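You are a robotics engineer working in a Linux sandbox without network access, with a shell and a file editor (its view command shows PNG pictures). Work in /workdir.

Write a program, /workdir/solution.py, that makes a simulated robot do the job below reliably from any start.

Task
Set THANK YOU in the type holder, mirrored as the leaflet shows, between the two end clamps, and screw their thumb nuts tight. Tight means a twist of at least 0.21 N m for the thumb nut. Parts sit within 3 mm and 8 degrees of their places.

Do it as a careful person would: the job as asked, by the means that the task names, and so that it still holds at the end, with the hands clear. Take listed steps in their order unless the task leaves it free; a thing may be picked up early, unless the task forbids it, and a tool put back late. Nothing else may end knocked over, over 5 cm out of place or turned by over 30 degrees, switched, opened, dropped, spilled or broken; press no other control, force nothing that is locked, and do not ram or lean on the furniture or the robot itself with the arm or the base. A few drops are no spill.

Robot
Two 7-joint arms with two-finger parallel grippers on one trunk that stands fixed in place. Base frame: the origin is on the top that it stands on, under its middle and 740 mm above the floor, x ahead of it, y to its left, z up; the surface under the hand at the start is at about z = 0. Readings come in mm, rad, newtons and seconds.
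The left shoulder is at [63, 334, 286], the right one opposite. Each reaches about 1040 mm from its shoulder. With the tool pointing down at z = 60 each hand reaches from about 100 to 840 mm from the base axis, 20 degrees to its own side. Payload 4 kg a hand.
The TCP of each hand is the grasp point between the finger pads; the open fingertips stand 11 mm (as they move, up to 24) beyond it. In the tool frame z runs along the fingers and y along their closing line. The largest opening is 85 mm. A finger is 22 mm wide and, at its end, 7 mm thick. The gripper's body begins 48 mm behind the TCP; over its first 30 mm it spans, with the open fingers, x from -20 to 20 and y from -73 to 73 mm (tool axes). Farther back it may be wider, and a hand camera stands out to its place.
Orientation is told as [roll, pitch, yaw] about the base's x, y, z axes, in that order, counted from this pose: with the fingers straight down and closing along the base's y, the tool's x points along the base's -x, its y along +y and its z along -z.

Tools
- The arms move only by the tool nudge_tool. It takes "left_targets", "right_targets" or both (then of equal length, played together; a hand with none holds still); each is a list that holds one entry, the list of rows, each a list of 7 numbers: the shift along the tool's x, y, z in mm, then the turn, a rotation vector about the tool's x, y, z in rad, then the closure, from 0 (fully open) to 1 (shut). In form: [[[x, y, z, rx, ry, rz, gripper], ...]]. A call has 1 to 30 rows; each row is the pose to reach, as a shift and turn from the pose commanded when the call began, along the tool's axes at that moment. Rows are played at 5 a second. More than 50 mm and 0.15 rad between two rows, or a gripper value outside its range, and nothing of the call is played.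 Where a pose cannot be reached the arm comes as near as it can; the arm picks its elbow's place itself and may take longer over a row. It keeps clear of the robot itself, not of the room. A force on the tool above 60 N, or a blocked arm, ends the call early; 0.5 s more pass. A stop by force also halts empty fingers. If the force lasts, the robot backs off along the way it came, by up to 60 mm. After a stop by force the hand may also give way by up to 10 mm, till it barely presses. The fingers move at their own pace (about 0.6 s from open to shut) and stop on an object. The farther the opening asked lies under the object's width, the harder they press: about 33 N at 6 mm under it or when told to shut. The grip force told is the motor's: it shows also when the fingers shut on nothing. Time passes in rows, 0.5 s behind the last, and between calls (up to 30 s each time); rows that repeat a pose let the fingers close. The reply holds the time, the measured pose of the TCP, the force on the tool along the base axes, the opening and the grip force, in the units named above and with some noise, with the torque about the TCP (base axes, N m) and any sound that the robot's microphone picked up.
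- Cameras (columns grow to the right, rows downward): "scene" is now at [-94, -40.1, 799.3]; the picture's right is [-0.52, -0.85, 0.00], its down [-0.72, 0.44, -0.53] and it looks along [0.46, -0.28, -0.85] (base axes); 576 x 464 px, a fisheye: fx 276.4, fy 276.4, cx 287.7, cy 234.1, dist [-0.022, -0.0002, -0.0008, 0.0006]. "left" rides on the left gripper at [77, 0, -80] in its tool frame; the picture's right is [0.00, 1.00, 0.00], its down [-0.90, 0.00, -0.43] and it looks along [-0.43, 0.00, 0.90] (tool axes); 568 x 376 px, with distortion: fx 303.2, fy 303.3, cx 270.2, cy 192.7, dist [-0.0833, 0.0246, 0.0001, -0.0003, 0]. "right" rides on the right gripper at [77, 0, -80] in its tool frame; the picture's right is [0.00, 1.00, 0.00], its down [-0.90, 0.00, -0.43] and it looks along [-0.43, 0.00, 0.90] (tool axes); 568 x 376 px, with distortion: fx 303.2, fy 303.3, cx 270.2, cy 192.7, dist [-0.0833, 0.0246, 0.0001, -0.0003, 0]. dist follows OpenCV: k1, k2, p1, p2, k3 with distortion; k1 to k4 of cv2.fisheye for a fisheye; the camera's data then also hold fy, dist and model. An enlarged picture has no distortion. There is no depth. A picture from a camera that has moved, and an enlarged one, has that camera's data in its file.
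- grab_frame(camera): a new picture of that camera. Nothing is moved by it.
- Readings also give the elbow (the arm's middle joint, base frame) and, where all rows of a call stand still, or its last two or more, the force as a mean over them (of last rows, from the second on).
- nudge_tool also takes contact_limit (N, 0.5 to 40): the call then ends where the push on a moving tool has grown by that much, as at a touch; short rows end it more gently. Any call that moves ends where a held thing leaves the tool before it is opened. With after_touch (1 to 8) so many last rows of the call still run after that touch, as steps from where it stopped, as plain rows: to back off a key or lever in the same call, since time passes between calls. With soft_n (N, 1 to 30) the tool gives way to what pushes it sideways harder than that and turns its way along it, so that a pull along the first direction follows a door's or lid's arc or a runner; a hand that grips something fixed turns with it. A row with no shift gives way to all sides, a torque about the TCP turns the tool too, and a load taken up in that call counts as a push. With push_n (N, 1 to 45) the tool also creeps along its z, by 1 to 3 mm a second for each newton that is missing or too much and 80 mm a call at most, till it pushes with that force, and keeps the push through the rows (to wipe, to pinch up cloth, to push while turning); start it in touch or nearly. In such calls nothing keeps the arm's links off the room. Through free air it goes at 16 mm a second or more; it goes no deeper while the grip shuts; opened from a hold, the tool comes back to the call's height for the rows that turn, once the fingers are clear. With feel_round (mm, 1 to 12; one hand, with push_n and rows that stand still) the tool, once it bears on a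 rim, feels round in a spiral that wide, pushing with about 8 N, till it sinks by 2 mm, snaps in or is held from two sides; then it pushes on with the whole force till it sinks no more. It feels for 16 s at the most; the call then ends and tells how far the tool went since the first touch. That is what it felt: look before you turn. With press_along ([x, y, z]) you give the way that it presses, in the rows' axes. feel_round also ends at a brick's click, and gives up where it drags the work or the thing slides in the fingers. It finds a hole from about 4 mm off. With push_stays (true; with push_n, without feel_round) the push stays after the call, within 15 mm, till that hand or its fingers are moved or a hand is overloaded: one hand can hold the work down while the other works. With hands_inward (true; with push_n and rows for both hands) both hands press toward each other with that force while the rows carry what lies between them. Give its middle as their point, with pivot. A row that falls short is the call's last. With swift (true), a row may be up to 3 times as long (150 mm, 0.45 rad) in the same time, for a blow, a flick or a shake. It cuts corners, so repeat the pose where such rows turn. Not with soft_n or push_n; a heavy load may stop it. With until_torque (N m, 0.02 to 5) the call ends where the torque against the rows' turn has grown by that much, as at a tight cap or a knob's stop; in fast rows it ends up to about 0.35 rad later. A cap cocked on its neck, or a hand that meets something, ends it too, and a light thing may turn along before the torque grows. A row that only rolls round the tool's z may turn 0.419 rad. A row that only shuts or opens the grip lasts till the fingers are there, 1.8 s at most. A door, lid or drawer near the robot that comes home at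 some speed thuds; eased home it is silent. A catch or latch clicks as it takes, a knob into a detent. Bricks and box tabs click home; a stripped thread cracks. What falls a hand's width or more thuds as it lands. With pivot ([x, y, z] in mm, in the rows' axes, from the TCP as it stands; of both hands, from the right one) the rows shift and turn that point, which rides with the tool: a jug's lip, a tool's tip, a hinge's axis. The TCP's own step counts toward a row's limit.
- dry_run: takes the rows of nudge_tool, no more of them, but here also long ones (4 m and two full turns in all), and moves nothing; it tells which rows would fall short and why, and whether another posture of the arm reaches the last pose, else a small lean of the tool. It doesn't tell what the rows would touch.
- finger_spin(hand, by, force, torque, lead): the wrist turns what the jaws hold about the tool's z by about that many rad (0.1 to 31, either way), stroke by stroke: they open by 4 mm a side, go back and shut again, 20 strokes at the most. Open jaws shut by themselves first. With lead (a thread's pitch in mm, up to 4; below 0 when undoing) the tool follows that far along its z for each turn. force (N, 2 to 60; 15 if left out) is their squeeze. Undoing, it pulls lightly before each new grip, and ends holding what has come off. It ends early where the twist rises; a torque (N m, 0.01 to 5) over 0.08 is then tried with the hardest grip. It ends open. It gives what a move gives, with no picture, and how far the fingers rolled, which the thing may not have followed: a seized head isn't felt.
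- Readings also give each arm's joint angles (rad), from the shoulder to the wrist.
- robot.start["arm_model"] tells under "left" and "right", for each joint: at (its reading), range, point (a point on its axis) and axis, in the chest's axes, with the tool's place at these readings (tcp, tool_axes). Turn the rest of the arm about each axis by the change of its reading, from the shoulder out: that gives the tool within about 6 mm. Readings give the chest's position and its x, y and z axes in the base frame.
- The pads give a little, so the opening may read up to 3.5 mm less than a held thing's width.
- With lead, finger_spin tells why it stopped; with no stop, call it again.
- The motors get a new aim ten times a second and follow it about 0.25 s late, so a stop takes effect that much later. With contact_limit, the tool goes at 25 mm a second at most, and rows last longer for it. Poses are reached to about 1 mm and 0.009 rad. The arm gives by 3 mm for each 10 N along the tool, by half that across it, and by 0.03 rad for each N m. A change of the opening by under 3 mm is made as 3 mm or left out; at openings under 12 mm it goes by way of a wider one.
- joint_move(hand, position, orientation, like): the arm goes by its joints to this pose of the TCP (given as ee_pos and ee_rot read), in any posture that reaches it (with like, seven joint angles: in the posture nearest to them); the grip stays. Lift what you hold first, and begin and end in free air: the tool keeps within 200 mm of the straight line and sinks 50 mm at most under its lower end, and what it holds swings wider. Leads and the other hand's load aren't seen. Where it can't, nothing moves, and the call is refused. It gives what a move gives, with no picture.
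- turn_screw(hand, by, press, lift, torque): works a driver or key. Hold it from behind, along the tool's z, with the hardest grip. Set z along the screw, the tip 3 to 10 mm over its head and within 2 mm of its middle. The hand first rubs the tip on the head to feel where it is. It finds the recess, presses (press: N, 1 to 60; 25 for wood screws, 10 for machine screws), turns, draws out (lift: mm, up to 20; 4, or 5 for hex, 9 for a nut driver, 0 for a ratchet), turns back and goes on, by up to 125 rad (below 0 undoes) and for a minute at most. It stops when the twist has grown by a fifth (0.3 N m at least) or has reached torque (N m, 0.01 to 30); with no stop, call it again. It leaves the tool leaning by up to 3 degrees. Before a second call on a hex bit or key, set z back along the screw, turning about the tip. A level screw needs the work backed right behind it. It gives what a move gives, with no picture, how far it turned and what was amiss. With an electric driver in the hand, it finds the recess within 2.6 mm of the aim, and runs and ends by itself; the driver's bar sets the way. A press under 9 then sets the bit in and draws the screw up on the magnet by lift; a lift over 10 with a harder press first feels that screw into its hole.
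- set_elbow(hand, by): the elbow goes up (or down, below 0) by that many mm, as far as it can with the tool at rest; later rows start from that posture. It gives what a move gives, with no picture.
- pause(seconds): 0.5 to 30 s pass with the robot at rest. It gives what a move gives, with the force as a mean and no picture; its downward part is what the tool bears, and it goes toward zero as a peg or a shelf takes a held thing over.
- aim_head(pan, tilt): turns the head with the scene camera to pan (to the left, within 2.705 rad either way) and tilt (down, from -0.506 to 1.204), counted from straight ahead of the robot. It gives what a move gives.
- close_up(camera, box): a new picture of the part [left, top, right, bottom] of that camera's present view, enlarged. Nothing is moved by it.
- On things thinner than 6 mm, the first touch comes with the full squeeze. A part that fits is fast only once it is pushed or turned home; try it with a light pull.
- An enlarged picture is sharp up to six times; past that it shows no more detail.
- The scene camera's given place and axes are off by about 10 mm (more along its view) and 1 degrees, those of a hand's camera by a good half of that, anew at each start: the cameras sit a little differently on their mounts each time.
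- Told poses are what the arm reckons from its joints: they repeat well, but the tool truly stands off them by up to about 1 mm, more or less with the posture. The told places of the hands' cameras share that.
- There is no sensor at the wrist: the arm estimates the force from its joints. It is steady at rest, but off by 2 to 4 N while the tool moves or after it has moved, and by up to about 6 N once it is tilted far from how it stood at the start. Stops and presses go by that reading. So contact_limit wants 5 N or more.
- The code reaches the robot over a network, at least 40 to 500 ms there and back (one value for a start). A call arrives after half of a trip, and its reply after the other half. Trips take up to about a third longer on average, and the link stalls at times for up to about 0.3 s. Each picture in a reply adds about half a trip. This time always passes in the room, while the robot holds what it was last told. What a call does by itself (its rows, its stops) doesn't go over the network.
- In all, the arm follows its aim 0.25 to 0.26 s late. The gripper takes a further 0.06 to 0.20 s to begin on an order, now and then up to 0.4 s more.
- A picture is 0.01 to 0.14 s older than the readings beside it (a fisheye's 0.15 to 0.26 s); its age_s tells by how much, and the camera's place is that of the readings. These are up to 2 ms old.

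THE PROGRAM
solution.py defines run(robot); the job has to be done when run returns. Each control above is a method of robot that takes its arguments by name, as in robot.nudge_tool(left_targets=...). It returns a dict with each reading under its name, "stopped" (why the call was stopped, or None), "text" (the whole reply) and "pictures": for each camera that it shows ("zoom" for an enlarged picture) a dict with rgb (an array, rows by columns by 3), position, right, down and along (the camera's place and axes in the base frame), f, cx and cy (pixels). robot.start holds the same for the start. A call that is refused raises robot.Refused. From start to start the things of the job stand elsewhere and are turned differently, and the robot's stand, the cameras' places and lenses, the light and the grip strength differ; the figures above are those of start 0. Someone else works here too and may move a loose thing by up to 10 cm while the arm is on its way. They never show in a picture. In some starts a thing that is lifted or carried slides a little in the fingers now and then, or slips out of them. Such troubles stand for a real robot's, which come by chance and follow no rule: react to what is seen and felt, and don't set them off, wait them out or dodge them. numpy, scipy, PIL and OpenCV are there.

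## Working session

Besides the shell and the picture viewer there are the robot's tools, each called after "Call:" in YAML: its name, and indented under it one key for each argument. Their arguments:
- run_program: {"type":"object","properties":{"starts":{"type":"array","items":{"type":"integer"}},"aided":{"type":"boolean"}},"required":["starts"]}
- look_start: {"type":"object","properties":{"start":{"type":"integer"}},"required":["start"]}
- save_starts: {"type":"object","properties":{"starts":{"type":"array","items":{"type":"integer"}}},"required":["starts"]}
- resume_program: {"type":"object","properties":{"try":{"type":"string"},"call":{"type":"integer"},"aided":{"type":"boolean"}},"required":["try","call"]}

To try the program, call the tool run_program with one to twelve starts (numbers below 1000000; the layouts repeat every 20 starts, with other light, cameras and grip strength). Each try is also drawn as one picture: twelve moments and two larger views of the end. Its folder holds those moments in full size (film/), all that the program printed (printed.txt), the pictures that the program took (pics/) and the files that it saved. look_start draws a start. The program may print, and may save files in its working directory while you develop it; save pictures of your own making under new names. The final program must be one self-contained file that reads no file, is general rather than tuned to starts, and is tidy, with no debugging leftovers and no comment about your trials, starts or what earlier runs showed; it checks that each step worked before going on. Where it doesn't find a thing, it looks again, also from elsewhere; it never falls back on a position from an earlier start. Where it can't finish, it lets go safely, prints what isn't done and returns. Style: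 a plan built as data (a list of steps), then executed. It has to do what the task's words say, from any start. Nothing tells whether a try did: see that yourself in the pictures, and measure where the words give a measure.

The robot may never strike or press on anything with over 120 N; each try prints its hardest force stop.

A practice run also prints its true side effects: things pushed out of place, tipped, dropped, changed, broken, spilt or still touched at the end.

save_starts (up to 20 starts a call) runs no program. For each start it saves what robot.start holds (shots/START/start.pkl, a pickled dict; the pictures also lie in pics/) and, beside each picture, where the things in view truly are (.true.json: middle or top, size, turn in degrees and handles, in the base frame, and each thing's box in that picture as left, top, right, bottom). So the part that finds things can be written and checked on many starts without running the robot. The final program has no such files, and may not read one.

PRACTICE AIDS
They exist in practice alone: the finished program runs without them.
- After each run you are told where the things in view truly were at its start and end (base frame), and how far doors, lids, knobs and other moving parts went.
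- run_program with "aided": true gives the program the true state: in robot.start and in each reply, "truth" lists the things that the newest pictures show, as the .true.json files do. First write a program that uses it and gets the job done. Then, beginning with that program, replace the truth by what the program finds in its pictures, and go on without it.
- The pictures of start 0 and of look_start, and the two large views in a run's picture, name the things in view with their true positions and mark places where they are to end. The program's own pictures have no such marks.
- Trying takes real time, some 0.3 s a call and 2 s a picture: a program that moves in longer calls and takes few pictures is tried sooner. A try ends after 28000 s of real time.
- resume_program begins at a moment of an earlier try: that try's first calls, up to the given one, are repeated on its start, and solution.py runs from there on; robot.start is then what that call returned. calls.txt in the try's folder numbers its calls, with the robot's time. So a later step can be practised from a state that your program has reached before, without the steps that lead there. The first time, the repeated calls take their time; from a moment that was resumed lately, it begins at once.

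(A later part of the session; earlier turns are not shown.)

```bash
cd /workdir && wc -l src/*.py && cat build.sh && cat src/a_head.py src/b_vision.py
```

```text
  309 src/a_head.py
  383 src/b_vision.py
  243 src/c_arm.py
  312 src/d_room.py
  500 src/e_job.py
  107 src/z_debug.py
 1854 total
#!/bin/sh
cd /workdir
cat src/[a-e]_*.py > solution.py
cp solution.py sol.py
if [ "$1" = dbg ]; then cat src/z_debug.py >> solution.py; fi
"""Sets THANK YOU in the type holder, between the end clamps, and screws the thumb nuts tight.

Lengths are in mm and angles in rad.  A frame is a 4 x 4 matrix; a pose is (x, y, z, yaw, pitch).
The holder's frame has x to the right as seen from the red rail, and y from the red rail to the
grey one.  A part's frame lies in its underside: under the middle of a block, with y toward the
top of its letter, and under the hole of a nut or clamp, with x from a clamp's bar to its tab.
The hand's frame lies in the TCP, with z toward the wrist, y along the closing line and the camera
on the side of -x.
"""
import itertools
from contextlib import suppress
from dataclasses import dataclass
from functools import cache, cached_property

import cv2
import numpy as np
from numpy import pi
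from numpy.linalg import inv, norm
from scipy.ndimage import gaussian_filter1d
from scipy.optimize import least_squares
from scipy.spatial.transform import Rotation

# ---------------------------------------------------------------------------------- the job

PLATE_TOP, RAIL_TOP, STUD_TOP = 12.0, 22.0, 34.5
STUD_X, ROW_Y = 100.0, 28.4
COLUMNS = [-48.7 + 24.2 * k for k in range(5)]
THREAD_LEAD = 1.25
# The squeeze (N) and the twist (N m) of each spell of turning a nut.  Weak fingers slip short of the first twist.
SPINS = [(15, 0.35)] + [(40, 0.35)] * 3 + [(40, 0.28)] * 3


@dataclass(frozen=True)
class Step:
    action: str
    kind: str
    place: tuple  # x, y, z and yaw in the holder's frame

    def __str__(self):
        return f"{self.action} the {self.kind} at x {self.place[0]:.0f}, y {self.place[1]:.0f}"


PLAN = [
    Step("hang", "clamp", (-STUD_X, 0, PLATE_TOP, pi)),
    Step("hang", "clamp", (STUD_X, 0, PLATE_TOP, 0)),
    *[Step("set", kind, (x, y, PLATE_TOP, 0))
      for y, row in ((ROW_Y, ("K", "N", "A", "H", "T")), (-ROW_Y, ("heart", "U", "O", "Y", "heart")))
      for x, kind in zip(COLUMNS, row)],
    Step("screw", "nut", (-STUD_X, 0, RAIL_TOP, 0)),
    Step("screw", "nut", (STUD_X, 0, RAIL_TOP, 0)),
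]


class Setback(Exception):
    """A step did not work, and may be tried again."""


class Impasse(Exception):
    """The job cannot be finished."""


# ---------------------------------------------------------------------------------- geometry

def frame(x=0.0, y=0.0, z=0.0, yaw=0.0, pitch=0.0):
    """The frame of a pose, or the frames of arrays of them."""
    c, s, cp, sp = np.cos(yaw), np.sin(yaw), np.cos(pitch), np.sin(pitch)
    cells = np.broadcast_arrays(c * cp, -s, c * sp, x, s * cp, c, s * sp, y, -sp, 0, cp, z, 0, 0, 0, 1)
    return np.stack(cells, -1).reshape(cells[0].shape + (4, 4)).astype(float)


def rigid(shift, rotation):
    result = np.eye(4)
    result[:3, :3], result[:3, 3] = rotation, shift
    return result


def twist(vector):
    """The frame of a shift and a rotation vector."""
    return rigid(vector[:3], cv2.Rodrigues(np.asarray(vector[3:6], float))[0])


def untwist(matrix):
    return np.r_[matrix[:3, 3], Rotation.from_matrix(matrix[:3, :3]).as_rotvec()]


def pose_of(matrix):
    yaw = np.arctan2(-matrix[0, 1], matrix[1, 1])
    return np.r_[matrix[:3, 3], yaw, np.arctan2(-matrix[2, 0], matrix[2, 2])]


def apply(matrix, points):
    return np.asarray(points, float) @ matrix[:3, :3].T + matrix[:3, 3]


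def wrap(angle, period=2 * pi):
    return (angle + period / 2) % period - period / 2


def grid(xs, ys, z=0.0):
    x, y = np.meshgrid(xs, ys)
    return np.stack([x, y, np.full(x.shape, z)], -1)


def apart(a, b):
    """The distance between two frames as seen from above."""
    return norm(a[:2, 3] - b[:2, 3])


@dataclass
class Solid:
    """A box with rounded edges; with two sizes of zero, a rod."""
    place: np.ndarray
    half: tuple
    radius: float = 0.0

    def distance(self, points):
        beyond = np.abs((points - self.place[:3, 3]) @ self.place[:3, :3]) - self.half
        return norm(np.maximum(beyond, 0), axis=-1) + np.minimum(beyond.max(-1), 0) - self.radius


def rod(start, end, radius):
    start, end = np.asarray(start, float), np.asarray(end, float)
    dx, dy, dz = end - start
    place = frame(*(start + end) / 2, np.arctan2(dy, dx), np.arctan2(np.hypot(dx, dy), dz))
    return Solid(place, (0, 0, norm(end - start) / 2), radius)


def clearance(balls, solids):
    """The least gap between balls (x, y, z, radius) and solids."""
    return min(((s.distance(balls[..., :3]) - balls[..., 3]).min() for s in solids), default=np.inf)


# ---------------------------------------------------------------------------------- the parts

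# Colour weights that are higher inside an outline than outside; ANY takes any change of colour.
INK, BLUE, RED, GREY, ANY = (0, -1, 0), (-1, 0, 1), (1, -1, 0), (-0.5, 0, 1), (0, 0, 0)


def arc(x, y, radius, start, end, count=7):
    angles = np.radians(np.linspace(start, end, count))
    return list(zip(x + radius * np.cos(angles), y + radius * np.sin(angles)))


def both_sides(right_half):
    return right_half + [(-x, y) for x, y in reversed(right_half)]


def edge_points(lines, top, foot, colour, spacing=1.0):
    """Rows of x, y, outward normal, top height, foot height and colour weights along polylines.

    The inside lies to the left of a line.  Where the face under an edge is turned to the camera,
    the outline is seen at the foot; with a foot of nan such an edge is left out.
    """
    rows = []
    for line in lines:
        for a, b in itertools.pairwise(np.array(line, float)):
            length = norm(b - a)
            if length > 0.3:
                along, count = (b - a) / length, max(1, round(length / spacing) - 1)
                for offset in (np.arange(count) - (count - 1) / 2) * length / (count + 1):
                    rows.append([*((a + b) / 2 + offset * along), along[1], -along[0], top, foot, *colour])
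    return np.array(rows)


def closed(polygons):
    return [polygon + polygon[:1] for polygon in polygons]


def prism(outline, bottom, top, bare_bottom=(), bare_top=()):
    """Rows of a point on a prism and its outward normal, as long as the area that it stands for.

    The bare polygons are left out of its ends.
    """
    rows = []
    for z, sense, bare in ((bottom, -1, bare_bottom), (top, 1, bare_top)):
        polygons = [np.float32(polygon) for polygon in (outline, *bare)]
        rows += [(x, y, z, 0, 0, 4 * sense) for x, y in itertools.product(np.arange(-43.01, 44, 2), repeat=2)
                 if sum(cv2.pointPolygonTest(polygon, (x, y), False) > 0 for polygon in polygons) % 2]
    for a, b in itertools.pairwise(np.array(outline + outline[:1], float)):
        along, up = int(norm(b - a) / 2) + 1, int((top - bottom) / 2)
        dx, dy = (b - a) / along * (top - bottom) / up
        rows += [(*(a + (b - a) * (i + 0.5) / along), bottom + (top - bottom) * (k + 0.5) / up, dy, -dx, 0)
                 for i in range(along) for k in range(up)]
    return np.array(rows)


@dataclass
class Shape:
    family: str
    polygons: list  # the figure that is seen from above
    height: float
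    edges: np.ndarray
    material: str
    skin: np.ndarray  # the surface on which the material shows
    boxes: list  # x of the middle, half length and half width of what it fills
    grasps: list  # a frame with y along the closing line, the width there, and whether it can be put in so
    depth: float  # how far the fingertips reach down past its middle when it is put in
    symmetry: int = 1


def grasps(height, *lines):
    """Both ways of gripping along each level line (x, yaw, width, direct), and from top to underside."""
    frames = [(frame(x, 0, height / 2, yaw), width, direct) for x, yaw, width, direct in lines]
    frames.append((twist((0, 0, height / 2, pi / 2, 0, 0)), height, False))
    return [(line @ frame(yaw=yaw), width, direct) for line, width, direct in frames for yaw in (0, pi)]


def block(*polygons, family="letter", symmetry=1):
    feet = edge_points([[(11.35, -15), (11.35, 15)], [(-11.35, 15), (-11.35, -15)]], np.nan, 0, ANY, 2)
    edges = np.vstack([edge_points(closed(polygons), 28.6, 26.3, INK), feet])
    skin = prism(both_sides([(12, -16), (12, 16)]), 0, 26.3, bare_top=polygons)
    return Shape(family, polygons, 28.6, edges, "wood", skin, [(0, 12, 16)],
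                 grasps(28.6, (0, 0, 32, True), (0, pi / 2, 24, False)), 0.8, symmetry)


def stadium(radius):
    return both_sides(arc(0, -3, radius, -90, 0) + arc(0, 3, radius, 0, 90))


CLAMP = [[(-39, -44), (-25, -44), (-25, -13), (18, -13), (18, 13), (-25, 13), (-25, 44), (-39, 44)]]
NUT, BOSS = [arc(0, 0, 14.3, 0, 360, 37)], [arc(0, 0, 8, 0, 360, 25)]
DISC = 9.0  # the height of the middle of a nut's disc, which stands on its boss
SHAPES = {
    "T": block(both_sides([(2, -13), (2, 9), (10, 9), (10, 13)])),
    "H": block(both_sides([(6, -2), (6, -13), (10, -13), (10, 13), (6, 13), (6, 2)]), symmetry=2),
    "A": block(both_sides([(4.1, -7), (5.8, -13), (10, -13), (2.65, 13)]),
               [(0, 7.1), (2.9, -3), (-2.9, -3)]),
    "N": block([(-10, -13), (-5.2, -13), (6, 5.4), (6, -13), (10, -13), (10, 13), (5.2, 13),
                (-6, -5.4), (-6, 13), (-10, 13)], symmetry=2),
    "K": block([(-10, -13), (-5.15, -13), (2.85, -0.65), (6, -3.9), (6, -13), (10, -13), (10, 13),
                (6, 13), (6, 2.3), (-4.35, 13), (-10, 13), (-0.25, 2.65)]),
    "Y": block(both_sides([(2, -13), (2, -1.3), (10, 13), (5.4, 13), (0, 3.2)])),
    "O": block(stadium(10), stadium(6)[::-1], symmetry=2),
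    "U": block(both_sides(arc(0, -3, 10, -90, 0) + [(10, 13), (6, 13)] + arc(0, -3, 6, 0, -90))),
    "heart": block(both_sides([(0, -10.3)] + arc(4.8, 3.9, 5.25, -40, 156, 11)), family="heart"),
    "clamp": Shape("clamp", CLAMP, 10.0,
                   np.vstack([edge_points(closed(CLAMP), 9.8, np.nan, BLUE, 2),
                              edge_points([arc(0, 0, 4.6, 360, 0, 25)], 10, 10, ANY)]),
                   "blue", prism(*CLAMP, 0, 10), [(-32, 7, 44), (-3.5, 21.5, 13)],
                   grasps(10, (0, 0, 26, True), (-10.5, pi / 2, 57, False)), 2.5),
    "nut": Shape("nut", NUT, 14.0, edge_points(NUT + [arc(0, 0, 4.3, 360, 0, 37)], 14, 14, ANY, 3),
                 "brass", np.vstack([prism(*NUT, 4, 14, bare_bottom=BOSS), prism(*BOSS, 0, 4, bare_top=BOSS)]),
                 [(0, 14, 14)], grasps(14, *[(0, k * pi / 4, 28.5, True) for k in range(4)]), 3.5, 40),
}

PLATE_CORNERS = [[(s * x, s * y) for x, y in corner] for s in (1, -1) for corner in (
    [(84, -55.4), (124, -55.4), (124, -16)], [(124, 16), (124, 55.4), (84, 55.4)])]
HOLDER_EDGES = np.vstack([
    edge_points(PLATE_CORNERS, 11.6, np.nan, GREY, 3),
    edge_points([[(-77, -55.1), (77, -55.1)], [(77, -44.75), (-77, -44.75)]], 20.5, np.nan, RED, 3),
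    edge_points([[(77.8, -53.4), (77.8, -46.2)], [(-77.8, -46.2), (-77.8, -53.4)]], RAIL_TOP, np.nan, RED),
])


@dataclass(eq=False)
class Part:
    kind: str
    place: np.ndarray
    seen_from: float = 0.0  # the distance of the camera that saw it
    stray: bool = False  # it may lie in any way, and was not found by the figure on its top

    @property
    def shape(self):
        return SHAPES[self.kind]

    @property
    def middle(self):
        return apply(self.place, (0, 0, self.shape.height / 2))

    @property
    def tilt(self):
        return np.arccos(np.clip(self.place[2, 2], -1, 1))

    @property
    def is_plain(self):
        """Whether it stands upright and its kind is sure.  A stray block has yet to be read."""
        return self.tilt < 0.02 and not (self.stray and self.shape.material == "wood")

    def corners(self, margin=0.0):
        """Points on the edges of its top and its underside."""
        return apply(self.place, [(x + u * (a + margin), v * (b + margin), z) for x, a, b in self.shape.boxes
                                  for u in (-1, 0, 1) for v in (-1, 0, 1) for z in (-margin, self.shape.height + margin)])

    def solids(self):
        half = self.shape.height / 2
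        return [Solid(self.place @ frame(x, 0, half), (a, b, half)) for x, a, b in self.shape.boxes]

    def overlaps(self, other):
        return apart(self.place, other.place) < 70 and min(
            solid.distance(a.middle) for a, b in ((self, other), (other, self)) for solid in b.solids()) < 9

    def lowered(self, level):
        """Its frame when it is lowered till it touches that level."""
        return frame(z=level - self.corners()[:, 2].min()) @ self.place

    def is_at(self, goal):
        shift = untwist(inv(goal) @ self.place)
        turn = wrap(shift[5], 2 * pi / self.shape.symmetry)
        return norm(shift[:3]) < 3 and abs(turn) < 0.12 and self.tilt < 0.12


def stray(kind, place, level):
    """A stray part.  If it is close to the table's level, it is taken to lie there."""
    part = Part(kind, place, stray=True)
    if part.corners()[:, 2].min() < level + 5:
        part.place = part.lowered(level)
    return part


# ---------------------------------------------------------------------------------- seeing

# How far a guess may be off along and about its axes, and how far from it edges are sought, pass by pass.
HOLDER_FIT = ([15, 15, 8, 0.02, 0.02, 0.03], (15, 5, 2))
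STANDING_FIT = ([3, 3, 0.1, 0.002, 0.002, 0.1], (3, 1.5, 1.2))
HELD_FIT = ([2, 2, 1, 0.01, 0.05, 0.02], (3, 1.5, 1.2))


class View:
    """A picture with its camera; the mount takes the told frame of the camera to the true one."""

    def __init__(self, picture, mount):
        axes = np.array([picture[name] for name in ("right", "down", "along")], float).T
        self.told = rigid(picture["position"], Rotation.from_matrix(axes).as_matrix())
        self.camera = self.told @ mount
        self.picture = picture
        self.rgb = np.asarray(picture["rgb"], np.float32)

    @property
    def eye(self):
        return self.camera[:3, 3]

    @cached_property
    def tints(self):
        """The log of each pixel's colour against that of the brown table round about."""
        coarse = self.rgb[::8, ::8].copy()
        brownness = log_ratio(coarse, 0, 2)
        brown = brownness >= min(0.2, brownness.max())
        coarse[~brown] = np.median(coarse[brown], axis=0)
        table = cv2.resize(cv2.medianBlur(coarse.astype(np.uint8), 25), self.rgb.shape[1::-1])
        return np.log((self.rgb + 8) / (table + np.float32(8)))

    def pixels(self, points):
        lens, local = self.picture, apply(inv(self.camera), points)
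        across = np.maximum(norm(local[..., :2], axis=-1), 1e-9)
        angle = np.arctan2(across, local[..., 2])
        if lens.get("model") == "fisheye":
            radius = angle * np.polyval([*lens["dist"][3::-1], 1], angle ** 2)
        else:
            radius = np.tan(np.minimum(angle, 1.2))
            if "dist" in lens:
                radius = radius * np.polyval([*lens["dist"][1::-1], 1], radius ** 2)
< truncated lines 365-416 >
...s = local[:3, 3], traced[:, 5:] @ local[:3, :3].T
    hits = eye[:2] + rays[:, :2] * ((traced[:, 4] - eye[2]) / rays[:, 2])[:, None]
    return ((hits - traced[:, :2]) * traced[:, 2:4]).sum(1)


def solve(misfits, start, spread, noise):
    """Robust least squares for values that lie about spread from zero, and a swelling of the outline."""
    spread = np.r_[spread, 0.3]

    def residuals(scaled):
        values = scaled * spread
        errors = (misfits(values[:-1]) - values[-1]) / noise
        return np.r_[np.sign(errors) * np.sqrt(np.log1p(errors ** 2)), scaled]

    return least_squares(residuals, np.r_[start, 0] / spread, method="lm", max_nfev=400).x[:-1] * spread[:-1]


def fit(view, edges, guess, spread, reaches, turn=0.0):
    """Lays the edges on the picture.  Returns their frame, the share that agrees, and the traced rows.

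    The spread tells how far the guess may be off, along and about its axes turned by turn.
    """
    centre = frame(z=np.nanmean(edges[:, 4]), yaw=turn)
    pixel = norm(view.eye - guess[:3, 3]) / view.picture["f"]

    def place(values):
        return guess @ centre @ twist(values) @ inv(centre)

    values = np.zeros(6)
    for reach in reaches:
        traced = trace(view, edges, place(values), reach)
        values = solve(lambda v: misfit(traced, view.camera, place(v)), values, spread, reach / 4)
    agree = np.abs(misfit(traced, view.camera, place(values))) < max(0.5, 0.8 * pixel)
    return place(values), agree.sum() / np.isfinite(seen_height(view, edges, place(values))).sum(), traced


def log_ratio(rgb, above, below):
    return np.log((rgb[..., above] + 8) / (rgb[..., below] + 8))


def glare(rgb):
    return np.clip((rgb[..., 0] - 215) / 30, 0, 1.3)


def brassiness(rgb):
    """Brass is a deep yellow, unless it mirrors a lamp."""
    return np.minimum(log_ratio(rgb, 1, 2) + glare(rgb), 1.4)


def evidence(view, material, known=()):
    """A picture that is 1 where a material shows, -1 where it does not, and 0 where that tells nothing."""
    red, green, blue = np.moveaxis(view.tints, -1, 0)
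    yellow = green - blue
    if material == "wood":
        level = np.minimum(yellow + np.clip(green / 2 - 0.09, -0.14, 0.14), 0.6 - yellow) / 0.06
    elif material == "brass":
        level = np.maximum((yellow - 0.6) / 0.15, np.minimum(glare(view.rgb) - 1, 0))
    else:
        level = (blue - red - 0.7) / 0.2
    picture = np.clip(level, -1, 1).astype(np.float32)
    for part in known:
        if part.shape.material == material:
            cv2.fillConvexPoly(picture, cv2.convexHull(view.pixels(part.corners(1.5)).astype(np.int32)), 0)
    return picture


def cover(view, picture, skin, places):
    """For each frame, the evidence summed over what shows of the skin, and the solid angle of that."""
    turns = places[:, :3, :3].transpose(0, 2, 1)
    points = skin[:, :3] @ turns + places[:, None, :3, 3]
    rays = view.eye - points
    angles = np.maximum(0, (skin[:, 3:] @ turns * rays).sum(-1)) / norm(rays, axis=-1) ** 3
    return (angles * view.sample(picture, points, 0)).sum(1), angles.sum(1)


def agreement(view, part):
    """From 1 where all of the part's outline is filled with its material, to -1 where none is."""
    found, whole = cover(view, evidence(view, part.shape.material), part.shape.skin, part.place[None])
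    return found[0] / whole[0]


def blobs(view, base, material, known):
    """Points over the table at which the material shows outside the known parts, the plainest first."""
    points = apply(base, grid(np.arange(-660, 661, 3), np.arange(-370, 371, 3), 14))
    shows = np.maximum(view.sample(evidence(view, material, known), points, 0), 0)
    share = cv2.blur(shows, (7, 7)) - 1.5 * cv2.blur(shows, (35, 35))
    peaks = (share > 0.3) & (share == cv2.dilate(share, np.ones((5, 5))))
    return points[peaks][np.argsort(-share[peaks])]


def fill(views, pictures, shape, point, level, tilting):
    """The frame near a point in which a shape covers the most evidence, with that sum and its share.

    Trial frames on every side of the shape climb by random steps; the poorer ones drop out.
    """
    dice = np.random.default_rng(0)
    skin = dice.permutation(shape.skin - (0, 0, shape.height / 2, 0, 0, 0))
    places = np.array([frame(*point, yaw) @ rigid((0, 0, 0), side)
                       for side in Rotation.create_group("O").as_matrix() for yaw in (0, pi / 6, pi / 3)])
    for count, brood, spots, sizes in ((72, 5, 300, (10, 3)), (24, 8, 500, (4, 1)), (6, 16, len(skin), (2, 0.3))):
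        places = places[:count]
        for size in np.geomspace(*sizes, 20):
            steps = dice.normal(0, size, (count * brood, 6)) * dice.integers(0, 2, (count * brood, 6))
            steps[::brood] = 0
            turns = Rotation.from_rotvec(steps[:, 3:] * (tilting, tilting, 1) / 25).as_matrix()
            trials = np.repeat(places, brood, axis=0)
            trials[:, :3, :3] = turns @ trials[:, :3, :3]
            trials[:, :3, 3] += steps[:, :3]
            trials[:, 2, 3] = np.maximum(trials[:, 2, 3], level - (trials[:, 2, :3] @ skin[:, :3].T).min(1))
            found, whole = np.sum([cover(*pair, skin[:spots], trials) for pair in zip(views, pictures)], axis=0)
            best = np.arange(count) * brood + found.reshape(count, brood).argmax(1)
            best = best[np.argsort(-found[best])]
            places = trials[best]
    return places[0] @ frame(z=-shape.height / 2), found[best[0]], found[best[0]] / whole[best[0]]


def locate(views, kind, point, known, level):
    """The part near a point that best fills the outlines in several views, and the share that it fills.

    It counts as lying flat unless it plainly leans.  If so, one of the lines for gripping it is levelled.
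    """
    shape = SHAPES[kind]
    pictures = [evidence(view, shape.material, known) for view in views]
    flat, leaning = (fill(views, pictures, shape, point, level, tilting) for tilting in (False, True))
    place, _, share = flat if flat[1] > 0.95 * leaning[1] else leaning
    if kind == "clamp" and place[2, 2] < 0:  # both its sides are alike
        place = place @ twist((0, 0, shape.height, pi, 0, 0))
    if kind == "nut" and abs(place[2, 2]) > 0.8:  # only a close view tells which way up it is
        place = frame(*apply(place, (0, 0, DISC))) @ frame(z=-DISC)
    line = min((line for line, _, _ in shape.grasps), key=lambda line: abs((place @ line)[2, 1]))
    return stray(kind, frame(*pose_of(place @ line)) @ inv(line), level), share


# For each family: its mark in a picture, the least contrast and likeness, the template's cell and half size.
FAMILIES = {
    "letter": (lambda rgb: -np.log(rgb[..., 1:].max(-1) + 20), 0.25, 0.8, 1.5, 13),
    "heart": (lambda rgb: log_ratio(rgb, 0, 1) - np.abs(log_ratio(rgb, 1, 2)) / 2, 0.3, 0.85, 1.5, 13),
    "clamp": (lambda rgb: np.minimum(log_ratio(rgb, 2, 0), 0.5), 0.3, 0.65, 3.0, 21),
    "nut": (brassiness, 0.4, 0.65, 1.5, 13),
}


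@cache
def templates(family):
    """The kinds and yaws of a family's templates, with their figures and the cells that count."""
    cell, half = FAMILIES[family][3:]
    size, fine = 2 * half + 1, 8

    def draw(polygons, yaw):
        canvas = np.zeros((size * fine, size * fine), np.float32)
        turned = [np.array(p) @ frame(yaw=yaw)[:2, :2].T * fine / cell + (size * fine - 1) / 2 for p in polygons]
        cv2.fillPoly(canvas, [np.round(p).astype(np.int32) for p in turned], 1)
        return cv2.GaussianBlur(cv2.resize(canvas, (size, size), interpolation=cv2.INTER_AREA), (0, 0), 0.6)

    labels, figures, supports = [], [], []
    for kind, shape in SHAPES.items():
        if shape.family == family:
            for yaw in np.arange(0, 2 * pi / shape.symmetry - 0.01, pi / 20):
                figure = draw(shape.polygons, yaw)
                if family in ("letter", "heart"):
                    support = draw([both_sides([(10.5, -14.5), (10.5, 14.5)])], yaw) > 0.5
                else:
                    support = cv2.dilate(figure, cv2.getStructuringElement(cv2.MORPH_ELLIPSE, (7, 7))) > 0.5
                    support &= draw([arc(0, 0, 6, 0, 360, 13)], 0) < 0.5
                labels.append((kind, yaw))
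                figures.append(figure.ravel())
                supports.append(support.ravel() / support.sum())
    return labels, np.array(figures, np.float32).T, np.array(supports, np.float32).T


def match(view, base, family):
    """The parts of a family that stand on the plane of the frame base, as (likeness, part), best first."""
    mark, least_contrast, least_likeness, cell, half = FAMILIES[family]
    labels, figures, supports = templates(family)
    height, size = SHAPES[labels[0][0]].height, 2 * half + 1
    low, high = view.footprint(base)
    if (high - low).min() < cell * size:
        return []
    points = grid(np.arange(low[0], high[0], cell / 2), np.arange(low[1], high[1], cell / 2), height)
    marks = mark(cv2.GaussianBlur(view.colours(apply(base, points)), (0, 0), 1))[::2, ::2]
    seen = np.isfinite(marks)
    marks = np.where(seen, marks - np.median(marks[seen]), 0).astype(np.float32)
    disc = cv2.getStructuringElement(cv2.MORPH_ELLIPSE, (half | 1, half | 1))
    standing_out = cv2.blur(marks - cv2.erode(marks, np.ones((size, size))), (half, half))
    likely = (standing_out > least_contrast / 2) & cv2.erode(seen.astype(np.uint8), disc).astype(bool)
    if family == "letter":
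        likely &= cv2.dilate(marks, disc) - cv2.erode(marks, disc) > least_contrast
    windows = np.lib.stride_tricks.sliding_window_view(np.pad(marks, half), (size, size))
    centred = figures - (figures * supports).sum(0)
    variance = (centred ** 2 * supports).sum(0)
    hits, cells = [], np.argwhere(likely)
    for chunk in np.array_split(cells, len(cells) // 4000 + 1):
        patches = windows[chunk[:, 0], chunk[:, 1]].reshape(len(chunk), size * size)
        contrast = patches @ (centred * supports) / variance
        scatter = np.maximum(patches ** 2 @ supports - (patches @ supports) ** 2, 1e-6)
        likeness = contrast * np.sqrt(variance / scatter) * (contrast > least_contrast)
        hits += [(row.max(), row.argmax(), *points[2 * i, 2 * j, :2])
                 for row, (i, j) in zip(likeness, chunk) if row.max() > least_likeness]
    found = []
    for likeness, index, x, y in sorted(hits, reverse=True):
        if all(np.hypot(x - u, y - v) > cell * half for _, _, u, v in found):
            found.append((likeness, index, x, y))
    parts = [(likeness, Part(labels[index][0], base @ frame(x, y, 0, labels[index][1])))
             for likeness, index, x, y in found]
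    return [(likeness, part) for likeness, part in parts if is_borne_out(view, part)]


def is_borne_out(view, part):
    """Whether a part is wholly in the picture and shows its material.  A nut may glare and show only its edges."""
    if not np.isfinite(view.colours(part.corners()[None])).all():
        return False
    return agreement(view, part) > 0 or part.kind == "nut" and fit(view, part.shape.edges, part.place, *STANDING_FIT)[1] > 0.75


def find_holder(view):
    """The holder's frame, roughly: a red rail of the right length with the grey plate beside it."""
    points = grid(np.arange(-100, 800, 2.0), np.arange(-700, 700, 2.0), RAIL_TOP - 3)
    red = np.nan_to_num(log_ratio(view.colours(points), 0, 1)) > 0.7
    count, labels = cv2.connectedComponents(red.astype(np.uint8))
    for label in range(1, count):
        spots = points[labels == label][:, :2]
        if len(spots) > 100:
            variances, axes = np.linalg.eigh(np.cov(spots.T))
            width, length = np.sqrt(12 * variances)
            if width < 30 and 125 < length < 185:
                for sign in (1, -1):
                    holder = frame(*spots.mean(0), 0, np.arctan2(*(sign * axes[::-1, 1]))) @ frame(y=50)
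                    plate = view.colours(apply(holder, grid(np.arange(-70, 71, 5), np.arange(-30, 41, 5), 15)))
                    if np.median(np.abs(log_ratio(plate, 0, 2))) < 0.25:
                        return holder
    return None


def best_outline(view, base, mark, outside, inside, xs, ys, yaws):
    """The frame in which mark is highest at the points inside against the points outside."""
    shifts = grid(xs, ys).reshape(-1, 1, 3)
    scores = []
    for yaw in yaws:
        inner, outer = (mark(view.colours(apply(base, shifts + apply(frame(yaw=yaw), points))))
                        for points in (inside, outside))
        scores.append(np.nan_to_num(inner - outer).mean(1))
    turn, shift = np.unravel_index(np.argmax(scores), np.shape(scores))
    return base @ frame(*shifts[shift, 0], yaws[turn]), np.max(scores)


def table_likeness(view, holder):
    """A function that is near 1 for the colours of the table round the holder, and near 0 for others."""
    around = view.colours(apply(holder, grid(np.arange(-300, 301, 5), np.arange(-200, 81, 5))))
    table = np.nanmedian(log_ratio(around, 0, 2))
    return lambda rgb: np.exp(-((log_ratio(rgb, 0, 2) - table) / (0.35 * table)) ** 2)


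def find_leaflet(view, holder):
    """The frame at the middle of the foot of the leaflet's front sheet, and how well it stands out."""
    table = table_likeness(view, holder)

    def border(inset):
        up = np.arange(10, 100, 6.0)
        sides = [np.c_[np.full(len(up), s * (210 - inset)), up / 2, up * 0.87] for s in (1, -1)]
        return np.vstack([grid(np.arange(-200, 201, 10), [inset / 2], inset * 0.87)[0], *sides])

    return best_outline(view, holder, lambda rgb: 1 - table(rgb), border(-7), border(7),
                        np.arange(-260, 261, 5), np.arange(70, 300, 4), np.radians(np.arange(-12, 13, 1.5)))


def find_wall(view, holder):
    """A frame on the table's far edge, with y toward the wall, and how well that edge stands out."""
    xs = np.arange(-650, 651, 10)
    return best_outline(view, holder, table_likeness(view, holder), grid(xs, [10])[0], grid(xs, [-10])[0],
                        [0], np.arange(280, 600, 4), np.radians(np.arange(-6, 7)))


# How far a camera may be off its told frame, and the holder off a first estimate.
HAND_MOUNT, SCENE_MOUNT = [8, 8, 8, 0.015, 0.015, 0.015], [10, 10, 15, 0.02, 0.02, 0.02]
FREE_ON_TABLE = [30, 30, 0.05, 0.001, 0.001, 0.05]


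def calibrate(views, traces, holder, mount_spread, holder_spread):
    """The camera's mount and the holder's frame that agree best with the holder's traced edges."""
    def misfits(values):
        mount, place = twist(values[:6]), holder @ twist(values[6:])
        return np.concatenate([misfit(traced, view.told @ mount, place) / norm(view.eye - holder[:3, 3]) * 200
                               for view, traced in zip(views, traces)])

    values = np.zeros(12)
    for noise in (10, 2, 0.4):
        values = solve(misfits, values, np.r_[mount_spread, holder_spread], noise)
    return twist(values[:6]), holder @ twist(values[6:]), np.median(np.abs(misfits(values)))
```

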